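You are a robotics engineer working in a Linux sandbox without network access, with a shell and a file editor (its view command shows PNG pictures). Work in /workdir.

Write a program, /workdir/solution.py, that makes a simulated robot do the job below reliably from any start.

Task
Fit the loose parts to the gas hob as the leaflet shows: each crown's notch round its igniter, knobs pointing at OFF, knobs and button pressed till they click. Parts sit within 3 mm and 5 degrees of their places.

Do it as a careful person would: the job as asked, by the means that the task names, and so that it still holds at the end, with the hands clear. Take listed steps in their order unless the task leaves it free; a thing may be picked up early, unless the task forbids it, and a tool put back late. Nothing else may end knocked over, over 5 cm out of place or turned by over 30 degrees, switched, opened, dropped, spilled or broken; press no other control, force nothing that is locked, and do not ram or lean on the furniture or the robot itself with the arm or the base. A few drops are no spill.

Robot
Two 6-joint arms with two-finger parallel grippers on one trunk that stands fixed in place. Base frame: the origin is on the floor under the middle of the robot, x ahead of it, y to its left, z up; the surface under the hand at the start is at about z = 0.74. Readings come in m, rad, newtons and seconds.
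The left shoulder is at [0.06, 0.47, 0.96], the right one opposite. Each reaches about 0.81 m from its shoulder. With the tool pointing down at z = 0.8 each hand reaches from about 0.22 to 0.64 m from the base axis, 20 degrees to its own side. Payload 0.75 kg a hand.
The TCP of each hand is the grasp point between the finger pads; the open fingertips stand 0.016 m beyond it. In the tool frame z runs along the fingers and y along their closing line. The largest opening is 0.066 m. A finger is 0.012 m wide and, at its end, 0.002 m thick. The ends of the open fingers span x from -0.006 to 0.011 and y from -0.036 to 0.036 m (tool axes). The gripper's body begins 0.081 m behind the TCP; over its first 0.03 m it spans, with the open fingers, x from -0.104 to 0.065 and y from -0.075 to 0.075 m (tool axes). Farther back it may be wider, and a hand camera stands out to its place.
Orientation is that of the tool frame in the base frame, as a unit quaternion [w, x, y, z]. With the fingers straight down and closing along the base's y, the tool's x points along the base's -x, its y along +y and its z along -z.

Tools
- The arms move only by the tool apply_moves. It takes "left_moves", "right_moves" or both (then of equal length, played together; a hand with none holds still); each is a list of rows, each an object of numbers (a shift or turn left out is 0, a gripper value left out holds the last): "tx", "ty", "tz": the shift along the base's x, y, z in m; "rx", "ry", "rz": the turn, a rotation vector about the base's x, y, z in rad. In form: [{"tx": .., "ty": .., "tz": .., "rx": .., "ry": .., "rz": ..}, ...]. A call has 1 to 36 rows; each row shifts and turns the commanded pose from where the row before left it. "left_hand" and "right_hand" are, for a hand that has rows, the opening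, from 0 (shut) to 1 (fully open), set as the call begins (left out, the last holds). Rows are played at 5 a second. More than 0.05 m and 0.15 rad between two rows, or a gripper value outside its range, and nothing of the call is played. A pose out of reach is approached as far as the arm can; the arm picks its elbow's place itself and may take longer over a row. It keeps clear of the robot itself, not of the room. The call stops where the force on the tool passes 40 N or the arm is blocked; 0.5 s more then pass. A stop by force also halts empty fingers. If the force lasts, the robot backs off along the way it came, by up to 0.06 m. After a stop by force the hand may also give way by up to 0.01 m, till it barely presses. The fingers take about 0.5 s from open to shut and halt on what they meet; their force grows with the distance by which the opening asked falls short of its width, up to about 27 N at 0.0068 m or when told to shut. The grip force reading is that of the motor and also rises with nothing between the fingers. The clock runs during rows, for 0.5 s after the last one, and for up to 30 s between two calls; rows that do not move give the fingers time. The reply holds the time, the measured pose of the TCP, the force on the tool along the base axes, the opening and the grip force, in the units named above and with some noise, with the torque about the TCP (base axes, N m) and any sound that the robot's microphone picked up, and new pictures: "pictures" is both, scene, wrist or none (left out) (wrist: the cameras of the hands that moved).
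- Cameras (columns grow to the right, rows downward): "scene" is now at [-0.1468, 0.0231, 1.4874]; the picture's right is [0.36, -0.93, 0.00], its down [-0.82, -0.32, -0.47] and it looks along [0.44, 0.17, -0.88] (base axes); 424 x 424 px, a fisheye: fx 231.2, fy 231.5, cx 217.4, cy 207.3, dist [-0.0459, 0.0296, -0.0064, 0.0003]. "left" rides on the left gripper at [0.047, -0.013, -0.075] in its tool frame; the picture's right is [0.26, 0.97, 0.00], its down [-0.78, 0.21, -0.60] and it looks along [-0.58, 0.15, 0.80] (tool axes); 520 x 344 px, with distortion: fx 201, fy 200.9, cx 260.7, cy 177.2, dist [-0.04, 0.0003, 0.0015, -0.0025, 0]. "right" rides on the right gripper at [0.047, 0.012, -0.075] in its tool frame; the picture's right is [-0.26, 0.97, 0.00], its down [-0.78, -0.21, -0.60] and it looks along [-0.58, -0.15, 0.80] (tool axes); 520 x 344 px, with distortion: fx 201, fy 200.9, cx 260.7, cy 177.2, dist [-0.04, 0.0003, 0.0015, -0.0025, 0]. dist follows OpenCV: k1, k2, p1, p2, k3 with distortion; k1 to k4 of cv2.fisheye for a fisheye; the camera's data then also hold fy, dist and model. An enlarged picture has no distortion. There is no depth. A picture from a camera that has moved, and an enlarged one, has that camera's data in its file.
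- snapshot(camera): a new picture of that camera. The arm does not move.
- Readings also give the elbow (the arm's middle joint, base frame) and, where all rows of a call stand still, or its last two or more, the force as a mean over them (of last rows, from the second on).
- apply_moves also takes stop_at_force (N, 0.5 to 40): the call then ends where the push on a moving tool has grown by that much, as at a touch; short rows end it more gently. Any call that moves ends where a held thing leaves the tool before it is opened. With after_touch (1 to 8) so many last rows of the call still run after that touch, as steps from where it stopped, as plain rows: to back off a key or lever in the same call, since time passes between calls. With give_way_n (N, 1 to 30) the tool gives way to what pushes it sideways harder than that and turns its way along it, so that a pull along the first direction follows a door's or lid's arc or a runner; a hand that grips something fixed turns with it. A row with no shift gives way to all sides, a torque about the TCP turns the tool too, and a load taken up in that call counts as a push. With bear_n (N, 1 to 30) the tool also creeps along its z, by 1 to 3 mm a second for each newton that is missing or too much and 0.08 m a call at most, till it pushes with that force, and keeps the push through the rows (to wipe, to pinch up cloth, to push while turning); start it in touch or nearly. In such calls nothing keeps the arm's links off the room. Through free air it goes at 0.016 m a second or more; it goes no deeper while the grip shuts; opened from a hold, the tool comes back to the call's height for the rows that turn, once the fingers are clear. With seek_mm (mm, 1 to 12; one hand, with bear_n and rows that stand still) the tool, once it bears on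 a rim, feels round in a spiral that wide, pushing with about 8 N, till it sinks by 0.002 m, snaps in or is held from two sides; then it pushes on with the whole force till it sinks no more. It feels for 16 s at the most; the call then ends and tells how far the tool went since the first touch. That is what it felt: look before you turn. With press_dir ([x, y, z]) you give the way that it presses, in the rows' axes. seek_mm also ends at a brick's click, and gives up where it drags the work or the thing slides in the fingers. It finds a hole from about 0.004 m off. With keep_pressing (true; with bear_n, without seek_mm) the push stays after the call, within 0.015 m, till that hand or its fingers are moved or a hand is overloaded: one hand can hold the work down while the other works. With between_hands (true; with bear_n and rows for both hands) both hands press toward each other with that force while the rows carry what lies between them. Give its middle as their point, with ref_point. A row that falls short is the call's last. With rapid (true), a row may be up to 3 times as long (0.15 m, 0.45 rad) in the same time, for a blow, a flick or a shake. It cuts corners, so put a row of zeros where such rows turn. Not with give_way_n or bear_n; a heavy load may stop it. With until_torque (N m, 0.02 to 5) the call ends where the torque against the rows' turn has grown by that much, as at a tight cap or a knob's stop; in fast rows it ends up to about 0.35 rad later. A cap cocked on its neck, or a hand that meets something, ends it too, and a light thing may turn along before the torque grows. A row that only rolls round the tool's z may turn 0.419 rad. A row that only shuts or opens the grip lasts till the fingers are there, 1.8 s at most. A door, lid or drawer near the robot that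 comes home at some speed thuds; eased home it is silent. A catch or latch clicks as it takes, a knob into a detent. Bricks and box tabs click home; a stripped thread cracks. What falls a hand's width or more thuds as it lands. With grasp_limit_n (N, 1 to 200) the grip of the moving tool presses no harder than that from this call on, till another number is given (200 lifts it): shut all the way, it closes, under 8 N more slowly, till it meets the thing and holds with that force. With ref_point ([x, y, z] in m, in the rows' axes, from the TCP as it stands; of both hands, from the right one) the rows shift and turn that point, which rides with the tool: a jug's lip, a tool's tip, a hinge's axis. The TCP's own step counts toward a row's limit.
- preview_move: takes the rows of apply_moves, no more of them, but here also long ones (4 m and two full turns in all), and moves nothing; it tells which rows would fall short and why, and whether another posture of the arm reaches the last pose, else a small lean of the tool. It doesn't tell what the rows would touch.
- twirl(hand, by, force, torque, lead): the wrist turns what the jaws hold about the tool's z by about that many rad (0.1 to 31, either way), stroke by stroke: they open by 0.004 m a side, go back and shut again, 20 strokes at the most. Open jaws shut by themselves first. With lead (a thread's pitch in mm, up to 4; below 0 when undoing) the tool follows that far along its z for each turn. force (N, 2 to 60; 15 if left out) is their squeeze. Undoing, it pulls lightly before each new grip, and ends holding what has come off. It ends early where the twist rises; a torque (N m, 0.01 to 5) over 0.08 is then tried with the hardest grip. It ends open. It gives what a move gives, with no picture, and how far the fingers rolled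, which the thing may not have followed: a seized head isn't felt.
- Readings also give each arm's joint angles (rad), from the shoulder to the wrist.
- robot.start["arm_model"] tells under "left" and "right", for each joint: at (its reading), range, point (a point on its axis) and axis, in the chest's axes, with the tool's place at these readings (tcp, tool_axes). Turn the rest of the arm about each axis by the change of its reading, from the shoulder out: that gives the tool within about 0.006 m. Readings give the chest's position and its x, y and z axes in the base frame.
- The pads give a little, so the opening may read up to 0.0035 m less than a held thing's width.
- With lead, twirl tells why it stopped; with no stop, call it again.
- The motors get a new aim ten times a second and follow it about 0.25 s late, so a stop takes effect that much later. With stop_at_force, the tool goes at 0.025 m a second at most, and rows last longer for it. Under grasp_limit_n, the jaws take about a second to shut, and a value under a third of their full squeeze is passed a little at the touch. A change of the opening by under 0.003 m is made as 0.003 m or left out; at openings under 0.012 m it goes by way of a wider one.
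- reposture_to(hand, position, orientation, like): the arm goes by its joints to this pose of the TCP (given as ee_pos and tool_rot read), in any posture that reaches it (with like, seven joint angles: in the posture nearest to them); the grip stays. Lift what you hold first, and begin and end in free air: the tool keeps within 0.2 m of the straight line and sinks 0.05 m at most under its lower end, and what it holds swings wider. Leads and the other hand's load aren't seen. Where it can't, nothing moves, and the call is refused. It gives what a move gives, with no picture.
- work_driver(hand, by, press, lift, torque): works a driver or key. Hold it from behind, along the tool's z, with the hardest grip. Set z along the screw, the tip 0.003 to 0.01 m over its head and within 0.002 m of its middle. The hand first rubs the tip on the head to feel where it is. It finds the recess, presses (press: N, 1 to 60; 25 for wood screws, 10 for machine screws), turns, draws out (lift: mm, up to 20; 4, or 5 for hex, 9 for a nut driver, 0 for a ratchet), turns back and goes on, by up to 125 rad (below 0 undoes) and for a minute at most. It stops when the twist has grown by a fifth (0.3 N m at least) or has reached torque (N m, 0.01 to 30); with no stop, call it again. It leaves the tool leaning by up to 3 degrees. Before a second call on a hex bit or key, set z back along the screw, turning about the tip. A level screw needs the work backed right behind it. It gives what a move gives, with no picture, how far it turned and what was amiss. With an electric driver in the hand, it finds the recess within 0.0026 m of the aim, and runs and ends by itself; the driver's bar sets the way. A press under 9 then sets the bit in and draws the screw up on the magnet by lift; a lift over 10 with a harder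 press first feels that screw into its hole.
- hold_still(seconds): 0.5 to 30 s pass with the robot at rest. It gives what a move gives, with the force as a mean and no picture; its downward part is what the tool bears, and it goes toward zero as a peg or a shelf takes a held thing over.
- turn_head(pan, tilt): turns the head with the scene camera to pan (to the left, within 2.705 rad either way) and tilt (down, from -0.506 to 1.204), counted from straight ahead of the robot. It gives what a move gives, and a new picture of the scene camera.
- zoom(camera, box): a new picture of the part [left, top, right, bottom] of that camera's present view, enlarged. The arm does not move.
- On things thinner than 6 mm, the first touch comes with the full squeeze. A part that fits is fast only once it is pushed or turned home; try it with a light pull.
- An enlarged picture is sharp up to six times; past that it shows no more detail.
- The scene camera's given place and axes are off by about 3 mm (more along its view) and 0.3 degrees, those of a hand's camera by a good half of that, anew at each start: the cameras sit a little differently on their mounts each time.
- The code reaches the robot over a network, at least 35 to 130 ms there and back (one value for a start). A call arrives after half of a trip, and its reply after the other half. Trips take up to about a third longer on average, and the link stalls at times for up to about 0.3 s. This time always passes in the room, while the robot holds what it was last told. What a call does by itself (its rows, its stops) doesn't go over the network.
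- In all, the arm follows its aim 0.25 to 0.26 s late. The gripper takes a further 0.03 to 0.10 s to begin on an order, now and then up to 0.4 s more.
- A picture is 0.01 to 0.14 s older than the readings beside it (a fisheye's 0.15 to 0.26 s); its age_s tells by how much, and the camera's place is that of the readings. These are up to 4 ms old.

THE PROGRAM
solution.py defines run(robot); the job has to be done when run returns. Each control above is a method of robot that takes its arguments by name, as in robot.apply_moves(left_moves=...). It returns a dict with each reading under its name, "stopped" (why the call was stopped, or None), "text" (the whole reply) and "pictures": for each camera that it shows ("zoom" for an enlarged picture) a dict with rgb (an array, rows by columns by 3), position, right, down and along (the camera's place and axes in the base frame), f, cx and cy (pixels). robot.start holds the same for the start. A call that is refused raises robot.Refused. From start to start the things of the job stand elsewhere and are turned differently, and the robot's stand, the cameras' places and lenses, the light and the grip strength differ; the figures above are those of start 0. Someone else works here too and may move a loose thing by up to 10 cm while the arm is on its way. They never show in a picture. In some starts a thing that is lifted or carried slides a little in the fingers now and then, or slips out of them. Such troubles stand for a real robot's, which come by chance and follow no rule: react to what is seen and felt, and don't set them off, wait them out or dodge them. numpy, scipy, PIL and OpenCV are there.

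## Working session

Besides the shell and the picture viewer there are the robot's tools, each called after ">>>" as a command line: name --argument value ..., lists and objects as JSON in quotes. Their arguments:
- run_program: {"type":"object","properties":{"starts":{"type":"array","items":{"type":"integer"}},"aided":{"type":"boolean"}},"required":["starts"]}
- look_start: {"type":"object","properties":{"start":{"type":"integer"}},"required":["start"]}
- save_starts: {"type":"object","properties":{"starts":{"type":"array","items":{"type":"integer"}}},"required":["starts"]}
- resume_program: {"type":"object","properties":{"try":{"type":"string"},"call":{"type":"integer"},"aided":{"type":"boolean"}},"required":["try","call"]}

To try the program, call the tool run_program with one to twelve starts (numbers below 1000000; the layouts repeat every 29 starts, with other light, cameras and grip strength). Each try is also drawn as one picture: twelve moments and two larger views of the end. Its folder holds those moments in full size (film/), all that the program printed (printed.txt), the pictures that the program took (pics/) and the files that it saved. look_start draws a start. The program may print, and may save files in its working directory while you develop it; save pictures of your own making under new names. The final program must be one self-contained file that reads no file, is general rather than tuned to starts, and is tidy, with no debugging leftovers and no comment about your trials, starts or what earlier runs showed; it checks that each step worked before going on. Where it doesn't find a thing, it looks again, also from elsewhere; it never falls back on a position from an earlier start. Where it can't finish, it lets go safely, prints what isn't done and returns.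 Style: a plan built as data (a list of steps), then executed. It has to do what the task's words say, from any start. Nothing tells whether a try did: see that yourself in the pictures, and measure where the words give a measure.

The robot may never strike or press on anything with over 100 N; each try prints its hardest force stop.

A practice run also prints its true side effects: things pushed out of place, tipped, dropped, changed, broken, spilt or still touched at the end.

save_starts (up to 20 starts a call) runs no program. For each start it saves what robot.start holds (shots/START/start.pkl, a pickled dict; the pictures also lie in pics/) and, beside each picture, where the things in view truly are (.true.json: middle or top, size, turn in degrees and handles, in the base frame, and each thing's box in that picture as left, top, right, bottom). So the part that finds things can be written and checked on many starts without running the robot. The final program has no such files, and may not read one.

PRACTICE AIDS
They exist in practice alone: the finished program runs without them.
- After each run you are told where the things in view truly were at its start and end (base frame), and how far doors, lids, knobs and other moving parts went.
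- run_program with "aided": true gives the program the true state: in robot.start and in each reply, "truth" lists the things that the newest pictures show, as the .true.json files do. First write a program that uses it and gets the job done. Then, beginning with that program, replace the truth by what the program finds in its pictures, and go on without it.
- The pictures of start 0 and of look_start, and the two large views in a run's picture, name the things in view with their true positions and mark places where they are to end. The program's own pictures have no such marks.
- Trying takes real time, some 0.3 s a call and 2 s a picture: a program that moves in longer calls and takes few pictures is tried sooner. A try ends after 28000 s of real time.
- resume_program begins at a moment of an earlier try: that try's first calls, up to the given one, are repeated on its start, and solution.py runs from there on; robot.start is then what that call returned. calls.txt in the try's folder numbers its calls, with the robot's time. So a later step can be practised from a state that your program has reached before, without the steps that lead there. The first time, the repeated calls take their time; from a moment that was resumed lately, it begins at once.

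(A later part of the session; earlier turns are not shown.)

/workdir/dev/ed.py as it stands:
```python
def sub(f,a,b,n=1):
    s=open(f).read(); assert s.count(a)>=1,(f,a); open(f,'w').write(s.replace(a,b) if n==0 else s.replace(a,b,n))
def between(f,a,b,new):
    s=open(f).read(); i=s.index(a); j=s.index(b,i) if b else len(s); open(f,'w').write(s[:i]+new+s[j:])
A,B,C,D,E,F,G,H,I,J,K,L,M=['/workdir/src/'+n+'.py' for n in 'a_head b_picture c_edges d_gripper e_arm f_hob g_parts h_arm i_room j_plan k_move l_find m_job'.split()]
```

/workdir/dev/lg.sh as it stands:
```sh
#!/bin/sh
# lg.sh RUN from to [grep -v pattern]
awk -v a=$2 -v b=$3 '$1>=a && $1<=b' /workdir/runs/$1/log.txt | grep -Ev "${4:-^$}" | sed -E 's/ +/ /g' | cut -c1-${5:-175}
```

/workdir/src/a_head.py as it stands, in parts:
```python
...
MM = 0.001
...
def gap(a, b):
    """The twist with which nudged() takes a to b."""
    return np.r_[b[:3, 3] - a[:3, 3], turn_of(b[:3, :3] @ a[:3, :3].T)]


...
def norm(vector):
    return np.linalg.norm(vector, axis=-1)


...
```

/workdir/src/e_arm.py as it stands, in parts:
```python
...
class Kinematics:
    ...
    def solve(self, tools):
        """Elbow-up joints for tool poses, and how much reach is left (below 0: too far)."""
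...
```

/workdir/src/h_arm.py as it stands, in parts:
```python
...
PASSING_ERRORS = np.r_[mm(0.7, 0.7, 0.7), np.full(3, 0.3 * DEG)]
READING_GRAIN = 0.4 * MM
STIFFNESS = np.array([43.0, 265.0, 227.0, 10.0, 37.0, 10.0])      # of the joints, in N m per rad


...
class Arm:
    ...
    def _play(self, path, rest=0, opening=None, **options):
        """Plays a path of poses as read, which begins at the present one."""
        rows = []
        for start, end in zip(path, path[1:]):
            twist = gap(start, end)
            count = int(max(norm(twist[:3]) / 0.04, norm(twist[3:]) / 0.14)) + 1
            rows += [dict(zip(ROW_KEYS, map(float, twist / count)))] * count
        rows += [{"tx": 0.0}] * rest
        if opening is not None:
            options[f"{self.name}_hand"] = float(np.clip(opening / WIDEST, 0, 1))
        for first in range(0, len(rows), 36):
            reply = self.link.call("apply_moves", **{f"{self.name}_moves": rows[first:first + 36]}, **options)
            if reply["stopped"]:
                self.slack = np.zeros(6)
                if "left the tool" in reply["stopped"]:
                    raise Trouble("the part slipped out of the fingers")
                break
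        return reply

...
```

```bash
cd /workdir; cat dev/lib.py; cat src/i_room.py; cat dev/x_far.py | head -40
```

```text
import pickle,glob,sys,time,os
for f in sorted(glob.glob('/workdir/src/[a-z]_*.py')): exec(compile(open(f).read(),f,'exec'))
np.set_printoptions(precision=4,suppress=True,linewidth=170)
def load(f): return pickle.load(open(f,'rb'))
def quat(q): return Rotation.from_quat([q[1],q[2],q[3],q[0]]).as_matrix()
def readpose(r,h): return pose(r[h+'_ee_pos'],quat(r[h+'_tool_rot']))
def draw(pic,items,scale=2,text=None):
    im=cv2.resize(np.ascontiguousarray(pic.rgb[:,:,::-1]),None,fx=scale,fy=scale,interpolation=cv2.INTER_CUBIC)
    im=(255*(im/255.)**0.7).astype(np.uint8)
    m=cv2.resize(pic.hidden.astype(np.uint8),None,fx=scale,fy=scale,interpolation=cv2.INTER_NEAREST)
    cv2.drawContours(im,cv2.findContours(m,cv2.RETR_LIST,cv2.CHAIN_APPROX_NONE)[0],-1,(255,0,255),1)
    for shape,place,col in items:
        rows=visible_edges(pic,shape,place)
        for u in pic.pixels(carry(place,rows[:,:3])):
            cv2.circle(im,tuple(np.rint(((u+.5)*scale-.5)*16).astype(int)),12,col,-1,cv2.LINE_AA,4)
    if text: cv2.putText(im,text,(3,14),0,.5,(0,255,255),1)
    return im
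def grid(L,cols,f='/workdir/view/a.png'):
    h=max(i.shape[0] for i in L); w=max(i.shape[1] for i in L)
    L=[np.pad(i,((0,h-i.shape[0]),(0,w-i.shape[1]),(0,0))) for i in L]
    while len(L)%cols: L.append(L[0]*0)
    cv2.imwrite(f,np.vstack([np.hstack(L[i:i+cols]) for i in range(0,len(L),cols)]))
_mounts={}
def mount_of(run,h):
    if (run,h) not in _mounts:
        s=int(run.rstrip('/').split('start')[-1]); d=load(f'/workdir/shots/{s}/start.pkl'); P=Picture(d['pictures'][h]); e=inverse(P.camera)@readpose(d,h)
        _mounts[run,h]=inverse(fit_shape([P],finger_shape(.066),e,spread(1.5*MM,.15*DEG)).place)
    return _mounts[run,h]
def handpic(run,n,h):
    p=load(f'/workdir/runs/{run}/{n}.pkl'); P=Picture(p); P.read=p['read']; P.tool=readpose(P.read,h); P.mount=mount_of(run,h)
    P.cover(finger_blocks(P.read[h+'_grip_width']),inverse(P.mount)); return P
def plot(series,w=330,h=230,title='',lines=True):
    im=np.full((h,w,3),255,np.uint8); A=np.vstack([np.c_[x,y] for x,y in series]); lo,hi=A.min(0),A.max(0); hi=np.maximum(hi,lo+1e-9)
    f=lambda p:(int(30+(p[0]-lo[0])/(hi[0]-lo[0])*(w-40)),int(h-18-(p[1]-lo[1])/(hi[1]-lo[1])*(h-36)))
    cv2.line(im,f((lo[0],0)),f((hi[0],0)),(200,200,200)); cv2.line(im,f((0,lo[1])),f((0,hi[1])),(200,200,200))
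    for (x,y),c in zip(series,[(200,0,0),(0,0,220),(0,150,0),(150,0,150),(0,150,150),(0,0,0)]*5):
        P=[f(p) for p in zip(x,y)]
        for p in P: cv2.circle(im,p,2,c,-1)
        if lines:
            for a,b in zip(P,P[1:]): cv2.line(im,a,b,c)
    cv2.putText(im,'%s x[%.3g,%.3g] y[%.3g,%.3g]'%(title,lo[0],hi[0],lo[1],hi[1]),(2,12),0,.4,(0,0,0)); return im
def kept(f):
    D,k=load(f); L=[]
    for d in D:
        p=Picture.__new__(Picture); p.__dict__.update(d); L.append(p)
    return L,k
def mmdeg(g): return (g*[1e3,1e3,1e3,57.3,57.3,57.3]).round(1)
# --------------------------------------------------------------- the room

STAND_FRONT, STAND_TOP = 0.185, 0.83      # the plate that the arms stand on
TABLE_FRONT = 0.212
LEAFLET_HALF, LEAFLET_RUN, LEAFLET_HEIGHT = mm(210, 150, 265)
MAP_CORNER, MAP_CELLS, CELL = np.array([-0.1, -1.0]), (600, 1200), 2 * MM
# Grades of clearance: sideways and upward.
SIDE_ROOM, HEAD_ROOM = mm(2, 5, 10, 20), mm(1, 3, 7, 14)
STRAY_HEIGHT = 28 * MM                    # the widest clearance also passes over small parts that have been moved


def square(centre, half):
    return centre + half * np.array([[0, 0, 0], [1, 1, 0], [1, -1, 0], [-1, 1, 0], [-1, -1, 0]])


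def find_leaflet(picture, hob):
    """The middle of the foot of the card that leans behind the hob, and how well the picture matches it."""
    corners = np.array([[x, side * LEAFLET_HALF, z] for x, side, z in
                        [(0, 1, 0), (LEAFLET_RUN, 1, LEAFLET_HEIGHT), (LEAFLET_RUN, -1, LEAFLET_HEIGHT), (0, -1, 0)]])
    shape = Shape()
    for start, end in zip(corners, np.roll(corners, -1, axis=0)):
        shape.line(start, end, unit((start + end) / 2 - corners.mean(axis=0)), step=8 * MM)
    behind = hob @ pose([HOB_HALF[0] + 0.07, 0, -HOB_HEIGHT])
    doubt = np.diag(np.square(np.r_[mm(30, 80, 1), 0.2 * DEG, 0.2 * DEG, 5 * DEG]))
    fit = fit_shape([picture], shape, *picture.expect(behind, doubt), keep=16)
    return upright(picture.camera @ fit.place, TABLE), fit.matched


@dataclass
class Room:
    hob: np.ndarray
    leaflet: np.ndarray
    parts: list = field(default_factory=list)

    def floor(self, point):
        """The height of the table or of the hob's plate under a point."""
        local = carry(inverse(self.hob), point)
        half = HOB_HALF - OVERHANG * (local[..., 2:] < -HOB_HEIGHT / 2)
        return TABLE + HOB_HEIGHT * np.all(np.abs(local[..., :2]) < half, axis=-1)

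    def plate_near(self, point):
        """The block of the plate round a point, in the hob's frame."""
        corners = carry(inverse(self.hob), point) * [1, 1, 0] + box((-60, 60), (-60, 60), (-3, 0))
        return np.c_[np.clip(corners[:, :2], -HOB_HALF, HOB_HALF), corners[:, 2]]

    def perches(self, point, reach):
        """The planes in which a part within reach of a point may perch on something or lean against the plate."""
        for level in np.unique(self.floor(square(point, reach))):
            yield from (pose([*point[:2], level + rise]) for rise in mm(4, 18))
            yield from (pose([*point[:2], level + 15 * MM], about_z(yaw) @ about_y(slope))
                        for yaw in np.arange(6) * 60 * DEG for slope in (20 * DEG, 40 * DEG))
        near = carry(inverse(self.hob), point)[:2]
        for axis, side, slope in itertools.product((0, 1), (1, -1), np.array([20, 35, 50, 65, 80]) * DEG):
            edge = np.clip(near, -HOB_HALF, HOB_HALF)
            edge[axis] = side * HOB_HALF[axis]
            if norm(edge - near) < reach:
                yield self.hob @ pose([*edge, 0], turn(side * slope * np.cross(UP, np.eye(3)[axis])))

    def outward(self, point):
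        """The direction in which the plate's nearest edge faces, and how far inside that edge the point lies."""
        local = carry(inverse(self.hob), point)[:2]
        axis = np.argmin(HOB_HALF - np.abs(local))
        return self.hob[:3, axis] * np.sign(local[axis]), HOB_HALF[axis] - abs(local[axis])

    def is_off_seats(self, place):
        return norm(carry(inverse(self.hob), place[:3, 3])[:2] - np.array(hob_posts())[:, :2]).min() > 12 * MM

    def stands(self, place):
        """Whether a part at this place stands flat on the table or on the bare plate."""
        level = lean(place) < 4 * DEG and abs(place[2, 3] - self.floor(place[:3, 3])) < 4.5 * MM
        return level and self.is_off_seats(place)

    def way_out(self, part):
        """The shift that takes a part on the table out from under the plate's rim."""
        outward, depth = self.outward(part.top)
        under = part.top[2] < self.hob[2, 3] - 3 * MM and lean(part.place) < 15 * DEG
        return outward * max(depth + part.kind.radius + 2 * MM, 0) * under

    def admits(self, part):
        """Whether a part can lie where it seems to: borne by something, and not where another part is."""
        def doubles(other):
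            shift = part.place[:3, 3] - other.place[:3, 3]
            apart = norm(shift[:2]) / (part.kind.radius + other.kind.radius)
            if self.stands(part.place) and self.stands(other.place):
                return apart < 0.7 and abs(shift[2]) < HOB_HEIGHT / 2
            return type(other.kind.proper) is type(part.kind.proper) and apart < 0.3

        corners = np.vstack(part.kind.blocks)
        borne = Terrain(self, without=part).depths(part.place, corners, 0).max() > -7 * MM
        lowest = carry(part.place, corners)[:, 2].min()
        sunk = lowest < self.floor(part.place[:3, 3]) - 8 * MM and lean(part.place) < 8 * DEG
        bare_burner = part.kind is not part.kind.proper and not self.is_off_seats(part.place)
        taken = any(doubles(other) for other in self.parts if other is not part)
        return part.place[0, 3] > TABLE_FRONT and borne and not (sunk or bare_burner or taken)


class Terrain:
    """The heights of everything that a hand has to keep clear of."""

    def __init__(self, room, without=None):
        heights = np.full(MAP_CELLS, TABLE, np.float32)
        corners = np.c_[HOB_HALF * [[1, 1], [-1, 1], [-1, -1], [1, -1]], np.zeros(4)]
        cv2.fillConvexPoly(heights, np.int32(self.cells(carry(room.hob, corners))[:, ::-1]), room.hob[2, 3])
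        posts = [(room.hob, post) for post in hob_posts()]
        posts += [(p.place, post) for p in room.parts if p is not without for post in p.kind.posts]
        tops = [(carry(place, [x, y, height]) + radius * np.sin(lean(place)) * UP, radius)
                for place, (x, y, radius, height) in posts]
        for top, radius in sorted(tops, key=lambda item: item[0][2]):
            cv2.circle(heights, tuple(int(c) for c in self.cells(top)[::-1]), round(radius / CELL), top[2], -1)
        x, y = (MAP_CORNER[k] + CELL * np.arange(MAP_CELLS[k]) for k in (0, 1))
        plane = carry(inverse(room.leaflet), np.stack(np.broadcast_arrays(x[:, None], y, TABLE), axis=-1))
        ramp = np.clip((plane[..., 0] + 6 * MM) / LEAFLET_RUN, 0, 1.05) * LEAFLET_HEIGHT
        heights = np.maximum(heights, np.float32(TABLE + ramp * (np.abs(plane[..., 1]) < LEAFLET_HALF + 6 * MM)))
        heights[x < STAND_FRONT] = STAND_TOP
        sizes = 2 * np.rint(SIDE_ROOM / CELL).astype(int) + 1
        self.heights = np.array([cv2.dilate(heights, cv2.getStructuringElement(cv2.MORPH_ELLIPSE, (n, n))) + up
                                 for n, up in zip(sizes, HEAD_ROOM)])
        self.heights[-1] = np.maximum(self.heights[-1], TABLE + STRAY_HEIGHT)

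    @staticmethod
    def cells(points):
        return np.clip(np.rint((points[..., :2] - MAP_CORNER) / CELL).astype(int), 0, np.array(MAP_CELLS) - 1)

    def depths(self, places, points, grades):
        """How deep points, carried by each of the places, lie in the clearance of these grades."""
        points = points @ np.swapaxes(places[..., :3, :3], -1, -2) + places[..., None, :3, 3]
        cells = self.cells(points)
        return self.heights[grades, cells[..., 0], cells[..., 1]] - points[..., 2]


# --------------------------------------------------------- choosing grasps

RELAY_COST, HIGHEST_COST = 1.5, 30
SAG_MARGIN = np.array([0, 0.1, 0, 0, 0, 0])   # the arm's weight takes the shoulder right up to its limit
SIGHT = unit(np.array([-0.3, 0.0, 1.0]))      # a line of sight past the fingers, in the tool's axes


@dataclass
class Leg:
    """One pick and place: the arm, its grasp in the part's frame, and where the part goes."""
    arm: Arm
    part: Part
    grasp: np.ndarray
    goal: np.ndarray
    final: bool
    cost: float
    result: Part = None       # of a toppled part: how it comes to rest


def posture_costs(arm, tools):
    """How awkward these tool poses are for an arm; infinite where it can't take them."""
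    joints, reach = arm.joints_for(tools.reshape(-1, 4, 4))
    limits = arm.kinematics.limits
    spare = (np.minimum(joints - limits[:, 0], limits[:, 1] - joints) + SAG_MARGIN).min(axis=1)
    spare = np.minimum(spare, np.minimum(joints[:, 4] - 0.15, 2.1 - np.abs(joints[:, 3])))
    cost = 4 * np.exp(-np.maximum(reach, 0) / 0.02) + np.exp(-np.maximum(spare, 0) / 0.2)
    cost += 0.1 * joints[:, 3] ** 2 + 0.02 * joints[:, 5] ** 2
    return np.where((reach > 0.004) & (spare > 0.12), cost, np.inf).reshape(tools.shape[:-2])


def hand_costs(arm, tools, terrain, opening):
    """The cost of working at these tool poses: the posture, the slant and the want of room."""
    raised = tools.copy()
    raised[..., 2, 3] += 0.035
    cost = np.maximum(posture_costs(arm, tools), posture_costs(arm, raised) - 0.5) + 2 * (1 - tools[..., 2, 2] ** 2)
    within = np.isfinite(cost)
    points, grades = hand_points(opening)
    tight = terrain.depths(tools[within], points, grades).max(axis=-1)
    crowded = np.clip(terrain.depths(tools[within], points, grades + 1) / 0.01, 0, 1).sum(axis=-1)
    cost[within] += np.where(tight > 0, 6 + tight / MM, 0) + 0.06 * crowded
    return cost


def grasp_costs(arm, kind, place, terrain, opening):
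    """The cost of each of a kind's grasps on a part at this place."""
    off_centre = norm((kind.grasps @ np.r_[PAD, 1])[..., :2])
    return hand_costs(arm, place @ kind.grasps, terrain, opening) + (off_centre / 0.05) ** 6


def free_spots(room, kind, terrain, near):
    """Free places on the table or on the plate, those first that lie nearest to all of the points."""
    x, y = np.meshgrid(np.arange(kind.radius - 0.2, 0.14, 0.02), np.arange(-0.58, 0.59, 0.02))
    spots = carry(room.hob, np.c_[x.ravel(), y.ravel(), np.zeros(x.size)])
    spots[:, 2] = room.floor(spots)
    footprint = np.vstack([drum(radius, 0, 0) for radius in np.linspace(0, kind.radius / MM + 4, 5)])
    places = np.array([pose(spot) for spot in spots])
    free = terrain.depths(places, footprint, 2).max(axis=-1) < HEAD_ROOM[2] + 2 * MM
    free &= np.all(room.floor(spots[:, None] + 1.3 * footprint) == spots[:, 2:], axis=1)
    return places[free][np.argsort(norm(spots[free][:, None] - near).max(axis=1))]


def choose_leg(arms, room, part, seat, misses=(), direct=True):
    """The first leg of the cheapest way to the seat, straight there or by way of a free spot.

    Misses are the arms and tool poses with which the part wasn't got.
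    """
    kind, terrain = part.kind, Terrain(room, without=part)
    turns, any_turn = kind.turns(), kind.period < 2 * np.pi
    picks, seats, legs = {}, {}, []
    for arm in arms:
        picks[arm] = grasp_costs(arm, kind, part.place, terrain, kind.approach)
        for tool in [tool for other, tool in misses if other is arm and norm(gap(tool, part.place)[:3]) < 0.08]:
            picks[arm] += np.exp(2 * (np.sum((part.place @ kind.grasps * tool)[..., :3, :3], axis=(2, 3)) - 3))
        cost = 2 * grasp_costs(arm, kind, seat, terrain, kind.release)
        seats[arm] = np.broadcast_to(cost.min(axis=0), cost.shape) if any_turn else cost
        total = picks[arm] + seats[arm] + (0 if direct else np.inf)
        k, tilt = np.unravel_index(np.argmin(total), total.shape)
        goal = turned(seat, turns[np.argmin(cost[:, tilt])] - turns[k] if any_turn else 0.0)
        legs.append(Leg(arm, part, kind.grasps[k, tilt], goal, True, total[k, tilt]))
    if min(leg.cost for leg in legs) > RELAY_COST + 0.5:
        sums = (np.arange(len(turns))[:, None] + np.arange(len(turns))) % len(turns)
        shared = free_spots(room, kind, terrain, [arm.kinematics.shoulder for arm in arms])[:40]
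        for place in [*shared, *free_spots(room, kind, terrain, [part.place[:3, 3], seat[:3, 3]])[:40:4]]:
            there = {arm: grasp_costs(arm, kind, place, terrain, kind.approach)[sums] for arm in arms}
            onward = np.min([(there[arm] + seats[arm]).min(axis=(1, 2)) for arm in arms], axis=0)
            for arm in arms:
                total = there[arm] + picks[arm] + onward[:, None, None] + RELAY_COST
                i, k, tilt = np.unravel_index(np.argmin(total), total.shape)
                legs.append(Leg(arm, part, kind.grasps[k, tilt], turned(place, turns[i]), False, total[i, k, tilt]))
    return min(legs, key=lambda leg: leg.cost)


def choose_tipping(arms, room, part):
    """The leg that tips a toppled part into its next stance, or first lays it where this is easier."""
    kind, terrain, legs = part.kind, Terrain(room, without=part), []
    spots = free_spots(room, kind, terrain, [part.place[:3, 3]])[::3]
    places = np.array([turned(place, yaw) for place in spots for yaw in np.arange(12) * 30 * DEG])
    away = norm(places[:, None, :3, 3] - part.place[:3, 3])

    def costs_at(goals, grasps):
        return {arm: np.stack([hand_costs(arm, goals @ grasp, terrain, kind.release) for grasp in grasps], axis=1)
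                for arm in arms}

    tips, lays = costs_at(places @ kind.tipped, kind.grasps[0]), costs_at(places, kind.grasps[0])
    if kind.next_stance is not kind.proper:
        again = costs_at(places, kind.next_stance.grasps[0, :1])
        tips = {arm: tips[arm] + again[arm] for arm in arms}
    onward = np.min([(lays[arm] + tips[arm].min(axis=0)).min(axis=1, keepdims=True) for arm in arms], axis=0)
    for arm in arms:
        picks = grasp_costs(arm, kind, part.place, terrain, kind.approach)
        for stance, goals, costs in ((kind.next_stance, places @ kind.tipped, tips[arm]),
                                     (kind, places, lays[arm] + RELAY_COST + onward)):
            total = costs + picks.min(axis=0) + away
            i, tilt = np.unravel_index(np.argmin(total), total.shape)
            k = np.argmin(picks[:, tilt])
            result = Part(stance, places[i], turn_known=not stance.period)
            goal = turned(goals[i], -kind.turns()[k])
            legs.append(Leg(arm, part, kind.grasps[k, tilt], goal, False, total[i, tilt], result))
    return min(legs, key=lambda leg: leg.cost)


def choose_drag(arms, room, part):
    """The leg that drags a round part toward an arm, by its near side as far as the pads still hold it there."""
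    terrain, legs = Terrain(room, without=part), []
    for arm, tilt, share in itertools.product(arms, np.array([40, 44, 47, 50]) * DEG, np.linspace(0, 1, 7)):
        inward = arm.inward(part.place)
        yaw = np.arctan2(-inward[1], -inward[0])
        hold = carry(part.place, part.kind.hold * UP) + inward * share * (7 * MM + 0.12 * part.kind.width)
        start, end = (pose(hold + way * inward, tool_rotation(yaw, slant)) @ pose(-PAD)
                      for way, slant in ((0, tilt), (50 * MM, tilt - 10 * DEG)))
        cost = hand_costs(arm, np.array([start, end]), terrain, part.kind.approach).max() + 3 * share
        grasp = inverse(part.place) @ start
        legs.append(Leg(arm, part, grasp, end @ inverse(grasp), False, cost))
    return min(legs, key=lambda leg: leg.cost)


def choose_grasp(arms, room, part, places, opening):
    """The arm and the grasp that do best at all of these places of a part."""
    terrain = Terrain(room, without=part)
    costs = np.array([sum(grasp_costs(arm, part.kind, place, terrain, opening) for place in places) for arm in arms])
    which, k, tilt = np.unravel_index(np.argmin(costs), costs.shape)
    return Leg(arms[which], part, part.kind.grasps[k, tilt], places[-1], True, costs.min())


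def viewpoints(arm, terrain, point, distance, facing):
    """Costs and tool poses from which the camera sees a point from this far, each from a new side.

    The best one lies in the direction facing from it.
    """
    rotations = np.array([tool_rotation(yaw, tilt) for yaw in np.arange(24) * 15 * DEG for tilt in TILTS])
    sights = rotations @ SIGHT
    eyes = point - distance * sights
    tools = np.array([pose(eye - rotation @ arm.mount[:3, 3], rotation) for eye, rotation in zip(eyes, rotations)])
    cost = posture_costs(arm, tools) + 0.1 * np.abs(arm.joints_for(tools)[0][:, 5])
    cost += 1.5 * np.arccos(np.clip(-sights @ facing, -1, 1))
    cost[terrain.depths(tools, hand_points(WIDEST)[0], 3).max(axis=-1) > -0.01] = np.inf
    views = []
    while len(views) < 3 and np.isfinite(cost.min()):
        best = np.argmin(cost)
        views.append((cost[best], tools[best]))
        cost[norm(rotations[:, :, 0] - rotations[best, :, 0]) < 0.9] = np.inf
    return views




def _run(robot):
    job = Job(robot); job.survey(); room = job.room; arm = job.arms[1]
    for step in (CROWN_STEPS[0], CROWN_STEPS[2], CAP_STEPS[0], STEPS[-2], STEPS[-1]):
        try:
            part = job.part_for(step); kind = part.kind
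            job.examine(part)
            best = None
            for yaw in np.arange(-0.2, 0.7, 0.05):
                d = about_z(yaw)[:, 0]
                for r in np.arange(0.752, 0.72, -0.002):
                    p = arm.kinematics.shoulder + r * d; p[2] = TABLE
                    room.parts.remove(part); ghost = Part(kind, pose(p), True)
                    leg = choose_drag([arm], room, ghost); room.parts.append(part)
                    if leg.cost < 9: break
                if leg.cost < 9 and (best is None or leg.cost - 100 * r < best[0]): best = (leg.cost - 100 * r, r, leg, ghost)
            _, r, leg, ghost = best
            near = upright(leg.goal, TABLE); terrain = Terrain(room, without=part)
            pick = grasp_costs(arm, kind, part.place, terrain, kind.approach); there = grasp_costs(arm, kind, near, terrain, kind.release)
            tilt = np.argmin(pick.min(0) + there.min(0)); k = np.argmin(pick[:, tilt]); goal = turned(near, kind.turns()[np.argmin(there[:, tilt])] - kind.turns()[k])
            LOG('FAR', kind.name, r, leg.cost, pick[k, tilt], there[:, tilt].min())
            l = Leg(arm, part, kind.grasps[k, tilt], goal, False, 5)
            job.take(l); job.lift(); job.travel(arm, job.over(goal, 37 * MM)); job.line_up(l, 12 * MM); job.set_down(goal)
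            job.examine(part)
            end = leg.goal @ leg.grasp
            job.take(Leg(arm, part, inverse(part.place) @ shifted(end, part.place[:3, 3] - near[:3, 3]), goal, False, 5))
            arm.settle(shifted(ghost.place @ leg.grasp, mm(0, 0, 1) + 2 * MM * arm.inward(near)), 2 * MM, 2 * MM)
            part.place = upright(arm.tool @ job.held.grip, TABLE)
            job.let_go(arm, kind.approach); job.examine(part)
            LOG('FAR lies at', norm((part.place[:3, 3] - arm.kinematics.shoulder)[:2]))
        except Trouble as e:
            LOG('FAR failed')
        job.do(step)
    job.withdraw()
```

```bash
cd /workdir; cat > solution.py <<'EOF'
import numpy as np
def run(robot):
    s = robot.start
    def show(t, r):
        print(t, np.round(r['left_ee_pos'],4), np.round(r['left_ft_force'],0), np.round(r['left_joint angles'],3), r.get('stopped'))
    show('start', s)
    p = np.array(s['left_ee_pos']); d = np.array([0.06,0.47,0])-p*[1,1,0]; d/=np.linalg.norm(d)
    def mv(step, n, dz=0, **k):
        return robot.apply_moves(left_moves=[dict(tx=float(d[0]*step), ty=float(d[1]*step), tz=dz)]*n, **k)
    for step, n, dz in ((0.005, 12, 0.001), (0.01, 6, 0.002), (0.02, 3, 0.004), (0.03, 2, 0.006), (0.01, 6, 0.006), (0.02, 3, 0.012), (0.03, 2, 0.018)):
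        r = mv(step, n, dz); show('in %g %g' % (step, dz), r)
        for _ in range(2):
            g = p + [0,0,0.01] - np.array(r['left_ee_pos'])
            r = robot.apply_moves(left_moves=[dict(tx=float(g[0]/12), ty=float(g[1]/12), tz=float(g[2]/12))]*12); show('   back', r)
EOF
```

```text
(no output)
```

>>> resume_program --try "037_start98" --call 513

```text
start 98: the program ran to its end; ended at 867 s after 21 calls; force stops 4, the hardest at 40 N; side effects: gh support1 is still touched; picture: runs/038_start98/film.png
truly, at the start (base frame, m): medium burner crown middle [0.616, 0.102, 0.751], turned 174.0 degrees; medium burner cap middle [0.386, -0.2, 0.746], turned -30.0 degrees; pan support middle [0.362, 0.788, 0.763], turned -110.0 degrees; medium burner crown middle [0.309, 0.034, 0.751], turned -149.0 degrees; medium burner cap middle [0.572, -0.092, 0.746], turned 145.0 degrees; pan support middle [0.684, 0.854, 0.763], turned -159.0 degrees; small burner crown middle [0.423, 0.025, 0.751], turned -121.0 degrees; small burner cap middle [0.469, -0.066, 0.746], turned -129.0 degrees; pan support middle [0.379, 1.002, 0.763], turned 175.0 degrees; hob knob middle [0.285, -0.182, 0.752], turned 105.0 degrees; hob knob middle [0.28, -0.059, 0.752], turned -123.0 degrees; hob knob middle [0.566, -0.204, 0.752], turned 124.0 degrees; gas hob middle [0.44, 0.4, 0.773], turned -90.0 degrees; gas hob leaflet middle [0.771, 0.429, 0.873], turned -89.0 degrees
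truly, at the end (base frame, m): medium burner cap middle [0.53, 0.545, 0.81], turned 46.0 degrees; pan support middle [0.527, 0.264, 0.809], turned 180.0 degrees; medium burner crown middle [0.529, 0.545, 0.798], turned -90.0 degrees; medium burner cap middle [0.528, 0.265, 0.81], turned -140.0 degrees; pan support middle [0.675, 0.849, 0.791], turned -155.0 degrees; small burner crown middle [0.351, 0.46, 0.798], turned -90.0 degrees; small burner cap middle [0.35, 0.46, 0.81], turned -53.0 degrees; pan support middle [0.353, 0.46, 0.809], turned -90.0 degrees; hob knob middle [0.285, -0.182, 0.752], turned 105.0 degrees; hob knob middle [0.28, -0.059, 0.752], turned -123.0 degrees; hob knob middle [0.566, -0.204, 0.752], turned 124.0 degrees; gas hob leaflet middle [0.771, 0.429, 0.873], turned -89.0 degrees
.6009 0.7741 0.8123] [ 18.   7. -11.] [-0.333  0.852  0.     1.29  -1.031  0.696  1.581] None
   back [0.659  0.7945 0.8288] [-22.  -8.   1.] [-0.337  1.047  0.     0.84  -0.833  0.827  1.302] None
   back [0.658  0.8009 0.8186] [ 4.  1. -0.] [-0.347  1.072  0.     0.826 -0.838  0.813  1.309] None
in 0.02 0.004 [0.633  0.7884 0.7909] [-17.  -6.   2.] [-0.342  1.021  0.     1.016 -0.906  0.759  1.429] stopped in row 3 (left hand): the force on the tool passed its limit at 40 N (the readings are from after the stop); the commanded pose is now the measured one
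   back [0.6555 0.7996 0.8109] [-22.  -8.   2.] [-0.347  1.103  0.     0.771 -0.784  0.867  1.253] None
   back [0.6572 0.8005 0.8143] [-22.  -7.   1.] [-0.347  1.11   0.     0.744 -0.771  0.883  1.236] None
in 0.03 0.006 [0.6307 0.7859 0.79  ] [-16.  -6.   2.] [-0.339  1.031  0.     0.977 -0.841  0.813  1.372] stopped in row 2 (left hand): the force on the tool passed its limit at 40 N (the readings are from after the stop); the commanded pose is now the measured one
   back [0.6556 0.8004 0.8097] [-24.  -8.   0.] [-0.347  1.148  0.     0.668 -0.726  0.948  1.185] None
   back [0.6569 0.801  0.8133] [-23.  -8.  -1.] [-0.347  1.157  0.     0.635 -0.714  0.97   1.166] None
in 0.01 0.006 [0.6437 0.7929 0.7903] [-20.  -7.   3.] [-0.344  1.134  0.     0.75  -0.733  0.935  1.229] stopped in row 3 (left hand): the force on the tool passed its limit at 40 N (the readings are from after the stop); the commanded pose is now the measured one
   back [0.656  0.8003 0.8102] [-24.  -8.  -0.] [-0.347  1.206  0.     0.534 -0.668  1.047  1.107] None
   back [0.655  0.8    0.8089] [-8. -3. -2.] [-0.347  1.21   0.     0.529 -0.667  1.054  1.105] None
in 0.02 0.012 [0.6392 0.7924 0.7916] [-20.  -7.   4.] [-0.346  1.145  0.     0.71  -0.696  0.995  1.189] stopped in row 3 (left hand): the force on the tool passed its limit at 40 N (the readings are from after the stop); the commanded pose is now the measured one
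   back [0.6514 0.7973 0.8039] [ 1. -1.  0.] [-0.346  1.243  0.     0.469 -0.639  1.114  1.073] None
   back [0.6529 0.7983 0.813 ] [-21.  -7.  -0.] [-0.347  1.25   0.     0.424 -0.632  1.143  1.051] None
in 0.03 0.018 [0.5986 0.7699 0.8357] [20.  7. -8.] [-0.333  0.866  0.     1.107 -0.737  0.929  1.276] None
   back [0.6567 0.7954 0.8294] [-21.  -8.   0.] [-0.34   1.239  0.     0.393 -0.621  1.171  1.028] None
   back [0.6569 0.7956 0.8296] [-15.  -6.  -0.] [-0.34   1.241  0.     0.387 -0.62   1.173  1.028] None
```

```bash
cd /workdir; cat runs/038_start98/printed.txt | cut -c1-170
```

```text
start [0.6564 0.799  0.805 ] [ 15.   6. -11.] [-0.346  1.108  0.     0.784 -0.806  0.846  1.265] None
in 0.005 0.001 [0.6054 0.7721 0.8273] [ 19.   6. -10.] [-0.328  0.834  0.     1.265 -0.988  0.724  1.529] None
   back [0.6585 0.7957 0.8316] [-21.  -7.   1.] [-0.339  1.044  0.     0.84  -0.829  0.831  1.297] None
   back [0.6582 0.8001 0.8199] [3. 1. 2.] [-0.346  1.066  0.     0.836 -0.846  0.806  1.323] None
in 0.01 0.002 [0.6009 0.7741 0.8123] [ 18.   7. -11.] [-0.333  0.852  0.     1.29  -1.031  0.696  1.581] None
   back [0.659  0.7945 0.8288] [-22.  -8.   1.] [-0.337  1.047  0.     0.84  -0.833  0.827  1.302] None
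   back [0.658  0.8009 0.8186] [ 4.  1. -0.] [-0.347  1.072  0.     0.826 -0.838  0.813  1.309] None
in 0.02 0.004 [0.633  0.7884 0.7909] [-17.  -6.   2.] [-0.342  1.021  0.     1.016 -0.906  0.759  1.429] stopped in row 3 (left hand): the force on the tool passed its li
   back [0.6555 0.7996 0.8109] [-22.  -8.   2.] [-0.347  1.103  0.     0.771 -0.784  0.867  1.253] None
   back [0.6572 0.8005 0.8143] [-22.  -7.   1.] [-0.347  1.11   0.     0.744 -0.771  0.883  1.236] None
in 0.03 0.006 [0.6307 0.7859 0.79  ] [-16.  -6.   2.] [-0.339  1.031  0.     0.977 -0.841  0.813  1.372] stopped in row 2 (left hand): the force on the tool passed its li
   back [0.6556 0.8004 0.8097] [-24.  -8.   0.] [-0.347  1.148  0.     0.668 -0.726  0.948  1.185] None
   back [0.6569 0.801  0.8133] [-23.  -8.  -1.] [-0.347  1.157  0.     0.635 -0.714  0.97   1.166] None
in 0.01 0.006 [0.6437 0.7929 0.7903] [-20.  -7.   3.] [-0.344  1.134  0.     0.75  -0.733  0.935  1.229] stopped in row 3 (left hand): the force on the tool passed its li
   back [0.656  0.8003 0.8102] [-24.  -8.  -0.] [-0.347  1.206  0.     0.534 -0.668  1.047  1.107] None
   back [0.655  0.8    0.8089] [-8. -3. -2.] [-0.347  1.21   0.     0.529 -0.667  1.054  1.105] None
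in 0.02 0.012 [0.6392 0.7924 0.7916] [-20.  -7.   4.] [-0.346  1.145  0.     0.71  -0.696  0.995  1.189] stopped in row 3 (left hand): the force on the tool passed its li
   back [0.6514 0.7973 0.8039] [ 1. -1.  0.] [-0.346  1.243  0.     0.469 -0.639  1.114  1.073] None
   back [0.6529 0.7983 0.813 ] [-21.  -7.  -0.] [-0.347  1.25   0.     0.424 -0.632  1.143  1.051] None
in 0.03 0.018 [0.5986 0.7699 0.8357] [20.  7. -8.] [-0.333  0.866  0.     1.107 -0.737  0.929  1.276] None
   back [0.6567 0.7954 0.8294] [-21.  -8.   0.] [-0.34   1.239  0.     0.393 -0.621  1.171  1.028] None
   back [0.6569 0.7956 0.8296] [-15.  -6.  -0.] [-0.34   1.241  0.     0.387 -0.62   1.173  1.028] None
```

```bash
cd /workdir; cp -r src src_bak7; python3 - <<'EOF'
exec(open('dev/ed.py').read())
sub(H, '''        rows = []
        for start, end in zip(path, path[1:]):
            twist = gap(start, end)
            count = int(max(norm(twist[:3]) / 0.04, norm(twist[3:]) / 0.14)) + 1
''', '''        rows, elbows = [], self.kinematics.solve(np.array(path))[0][:, 2]
        for start, end, bend in zip(path, path[1:], np.abs(np.diff(elbows))):
            twist = gap(start, end)
            count = int(max(norm(twist[:3]) / 0.04, norm(twist[3:]) / 0.14, bend / ELBOW_STEP)) + 1
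''')
sub(H, '''READING_GRAIN = 0.4 * MM
''', '''READING_GRAIN = 0.4 * MM
ELBOW_STEP = 0.1          # in rad a row: the shoulder can't keep up with a faster elbow, and the hand dips
''')
EOF
grep -n "ELBOW_STEP" src/*; sh dev/lg.sh 037_start101 125 200 'fit |steer' 200
```

```text
src/h_arm.py:8:ELBOW_STEP = 0.1          # in rad a row: the shoulder can't keep up with a faster elbow, and the hand dips
src/h_arm.py:150:            count = int(max(norm(twist[:3]) / 0.04, norm(twist[3:]) / 0.14, bend / ELBOW_STEP)) + 1
 126 HELD small crown slid [-0.1 0.0 0.0 -0.0 -0.2 -0.0] at [-87.2 60.4 819.2] yaw -179.5 tilt 0.2
 126 settle True [0.4 0.9 -1.6 -0.1 0.1 0.5] F [ 1. -0. -8.] n 0
 133 HELD small crown slid [-0.1 -0.0 0.0 0.0 -0.1 0.2] at [-87.8 59.5 799.1] yaw -179.8 tilt 0.6
 133 INSERTED front crown True [0.2 -0.6 -0.5 -0.4 0.4 0.2]
 134 line [-0.1 -0.0 -0.1 -0.0 0.0 -0.0] F [-2. 0. 4.] n 1
 135 grip 56.0 -> 55.5 [0.0 0.0 0.0 0.1 0.1 0.0]
 136 line [-1.5 -0.8 -3.5 0.1 0.4 0.1] F [-0. 1. -8.] n 1
 137 cross left [0.352 0.373 0.893] miss [0.4 -0.5 1.8 0.3 -0.1 -0.0]
 139 MEASURE small crown True True at [-88.0 59.6 800.6] yaw 179.9 tilt 0.2
 139 CHECK front crown ok [0.0 0.3 1.0 0.2 -0.1] 
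 139 END front crown True 479s
 139 STEP rear right crown
 140 cross left [0.27 0.47 1.08] miss [4.8 -1.6 1.8 0.1 -0.7 0.3]
 141 cross right [ 0.555 -0.057 0.84 ] miss [-4.5 -0.9 -9.4 -1.5 1.6 0.6]
 142 MEASURE medium crown True True at [143.0 -329.9 751.5] yaw 176.1 tilt 0.0
 142 LEG right medium crown from [143.0 -329.9 -45.5 0.0 0.0 176.1] to [-123.5 -300.0 -45.5 0.0 0.0 150.0] relay cost 4.8 tilt 40 q [ 0.72 1.04 1. -0.04 0.41 -0.05]
 144 cross right [ 0.56 -0.051 0.823] miss [-0.4 1.6 -8.6 -1.5 2.8 0.4]
 145 MEASURE medium crown False True at [143.0 -329.9 751.5] yaw 176.1 tilt 0.0
 145 TROUBLE the medium crown isn't where it was
 145 ACT find
 147 cross right [ 0.545 -0.074 0.892] miss [-0.8 -1.3 -13.5 -1.1 0.6 0.4]
 150 cross right [ 0.594 -0.012 0.821] miss [-2.4 -1.8 -5.4 -1.9 2.4 0.2]
 151 MEASURE medium crown True True at [189.2 -259.0 751.5] yaw 178.1 tilt 0.0
 151 ADOPT 1 sightings -> [('medium crown', '[189.2 -259.0 -45.5 0.0 0.0 178.1]')]
 151 LEG left medium crown from [189.2 -259.0 -45.5 0.0 0.0 178.1] to [-3.5 -160.0 0.0 0.0 0.0 120.0] relay cost 26.8 tilt 40 q [ 0.59 1.18 0.72 0.28 0.58 -0.39]
 152 cross right [ 0.27 -0.47 1.08] miss [2.6 5.1 7.5 0.1 -1.1 0.2]
 153 cross left [0.608 0.068 0.823] miss [-3.0 1.3 -10.0 0.5 0.7 -0.4]
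 154 MEASURE medium crown False True at [189.2 -259.0 751.5] yaw 178.1 tilt 0.0
 154 TROUBLE the medium crown isn't where it was
 154 ACT find
 155 cross left [0.558 0.098 0.879] miss [1.2 0.5 -8.9 0.4 0.2 -0.2]
 156 ADOPT 0 sightings -> []
 156 ADOPT 0 sightings -> []
 157 cross left [0.27 0.47 1.08] miss [2.2 -0.7 15.1 0.1 -0.9 0.3]
 158 cross right [ 0.582 -0.07 0.848] miss [-2.1 -1.7 -10.9 -0.5 1.0 0.1]
 160 cross right [ 0.595 -0.014 0.821] miss [-4.9 -3.1 -14.4 -1.3 1.2 0.3]
 161 MEASURE medium crown True True at [189.0 -259.6 751.5] yaw 178.2 tilt 0.0
 161 ADOPT 1 sightings -> [('medium crown', '[189.0 -259.6 -45.5 0.0 0.0 178.1]')]
 161 LEG left medium crown from [189.0 -259.6 -45.5 0.0 0.0 178.1] to [-3.5 -160.0 0.0 0.0 0.0 120.0] relay cost 26.8 tilt 40 q [ 0.6 1.18 0.71 0.28 0.58 -0.38]
 162 cross right [ 0.27 -0.47 1.08] miss [3.5 2.5 10.5 -0.5 -1.5 0.1]
 163 cross left [0.608 0.067 0.823] miss [-2.1 1.6 -11.8 0.3 1.2 -0.0]
 164 MEASURE medium crown False True at [189.0 -259.6 751.5] yaw 178.2 tilt 0.0
 164 TROUBLE the medium crown isn't where it was
 164 ACT find
 165 cross left [0.558 0.098 0.879] miss [0.3 -1.3 -11.2 0.8 0.2 -0.2]
 166 ADOPT 0 sightings -> []
 166 ADOPT 0 sightings -> []
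 167 cross left [0.27 0.47 1.08] miss [1.8 -2.5 19.3 -0.4 -1.4 0.3]
 168 cross right [ 0.582 -0.071 0.848] miss [-0.7 -1.0 -10.2 -0.5 1.1 0.1]
 170 cross right [ 0.595 -0.015 0.821] miss [-2.2 -0.4 -12.0 -0.8 0.9 0.1]
 171 MEASURE medium crown True True at [189.1 -259.6 751.5] yaw 178.1 tilt 0.0
 171 ADOPT 1 sightings -> [('medium crown', '[189.1 -259.6 -45.5 0.0 0.0 178.1]')]
 171 LEG left medium crown from [189.1 -259.6 -45.5 0.0 0.0 178.1] to [-3.5 -160.0 0.0 0.0 0.0 120.0] relay cost 26.8 tilt 40 q [ 0.6 1.18 0.71 0.28 0.58 -0.38]
 172 cross right [ 0.27 -0.47 1.08] miss [3.4 3.4 7.1 -0.6 -1.0 0.3]
 173 cross left [0.608 0.067 0.823] miss [-4.3 -0.5 -11.6 0.3 1.1 -0.2]
 175 MEASURE medium crown True True at [189.7 -256.7 751.4] yaw 178.1 tilt 0.1
 180 settle True [-0.3 0.8 0.2 -0.1 0.2 0.2] F [-14. 8. 3.] n 5
 181 MEASURE medium crown True True at [189.0 -256.6 751.5] yaw 178.1 tilt 0.0
 183 settle True [0.6 0.5 0.5 -0.1 0.0 0.3] F [-1. 1. 4.] n 2
 190 grip 0.0 -> 57.0 [1.4 0.9 0.1 0.0 -0.2 0.4]
 191 TEXT left hand out of reach, approached as far as the arm can: row 2 (row 2: joint 2 at its end (1 is at the shoulder); short by 0.005 m and 0.0 rad)
 192 TEXT left hand out of reach, approached as far as the arm can: row 2 (row 2: joint 2 at its end (1 is at the shoulder); short by 0.006 m and 0.0 rad)
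 193 TEXT left hand out of reach, approached as far as the arm can: row 2 (row 2: joint 2 at its end (1 is at the shoulder); short by 0.004 m and 0.0 rad)
 193 settle False [-3.1 3.3 -1.4 0.0 -0.1 -0.4] F [-8. 5. 4.] n 3
 194 line [0.5 -1.0 -4.5 0.1 0.5 0.2] F [ 5. -3. -8.] n 1
 195 STOPPED apply_moves stopped in row 4 (left hand): the force on the tool passed its limit at 40 N (the readings are from after the stop); the commanded pose is now the measured one
 196 cross left [0.44 0.143 0.852] miss [1.0 0.5 0.5 -0.2 1.3 -0.0]
 198 HELD medium crown slid [-9.3 -0.1 6.3 1.3 -36.0 0.6] at [-3.8 -165.3 833.6] yaw 118.9 tilt 36.9
 200 settle True [0.6 1.2 0.9 0.6 0.1 -0.1] F [-2. 1. -4.] n 2
```

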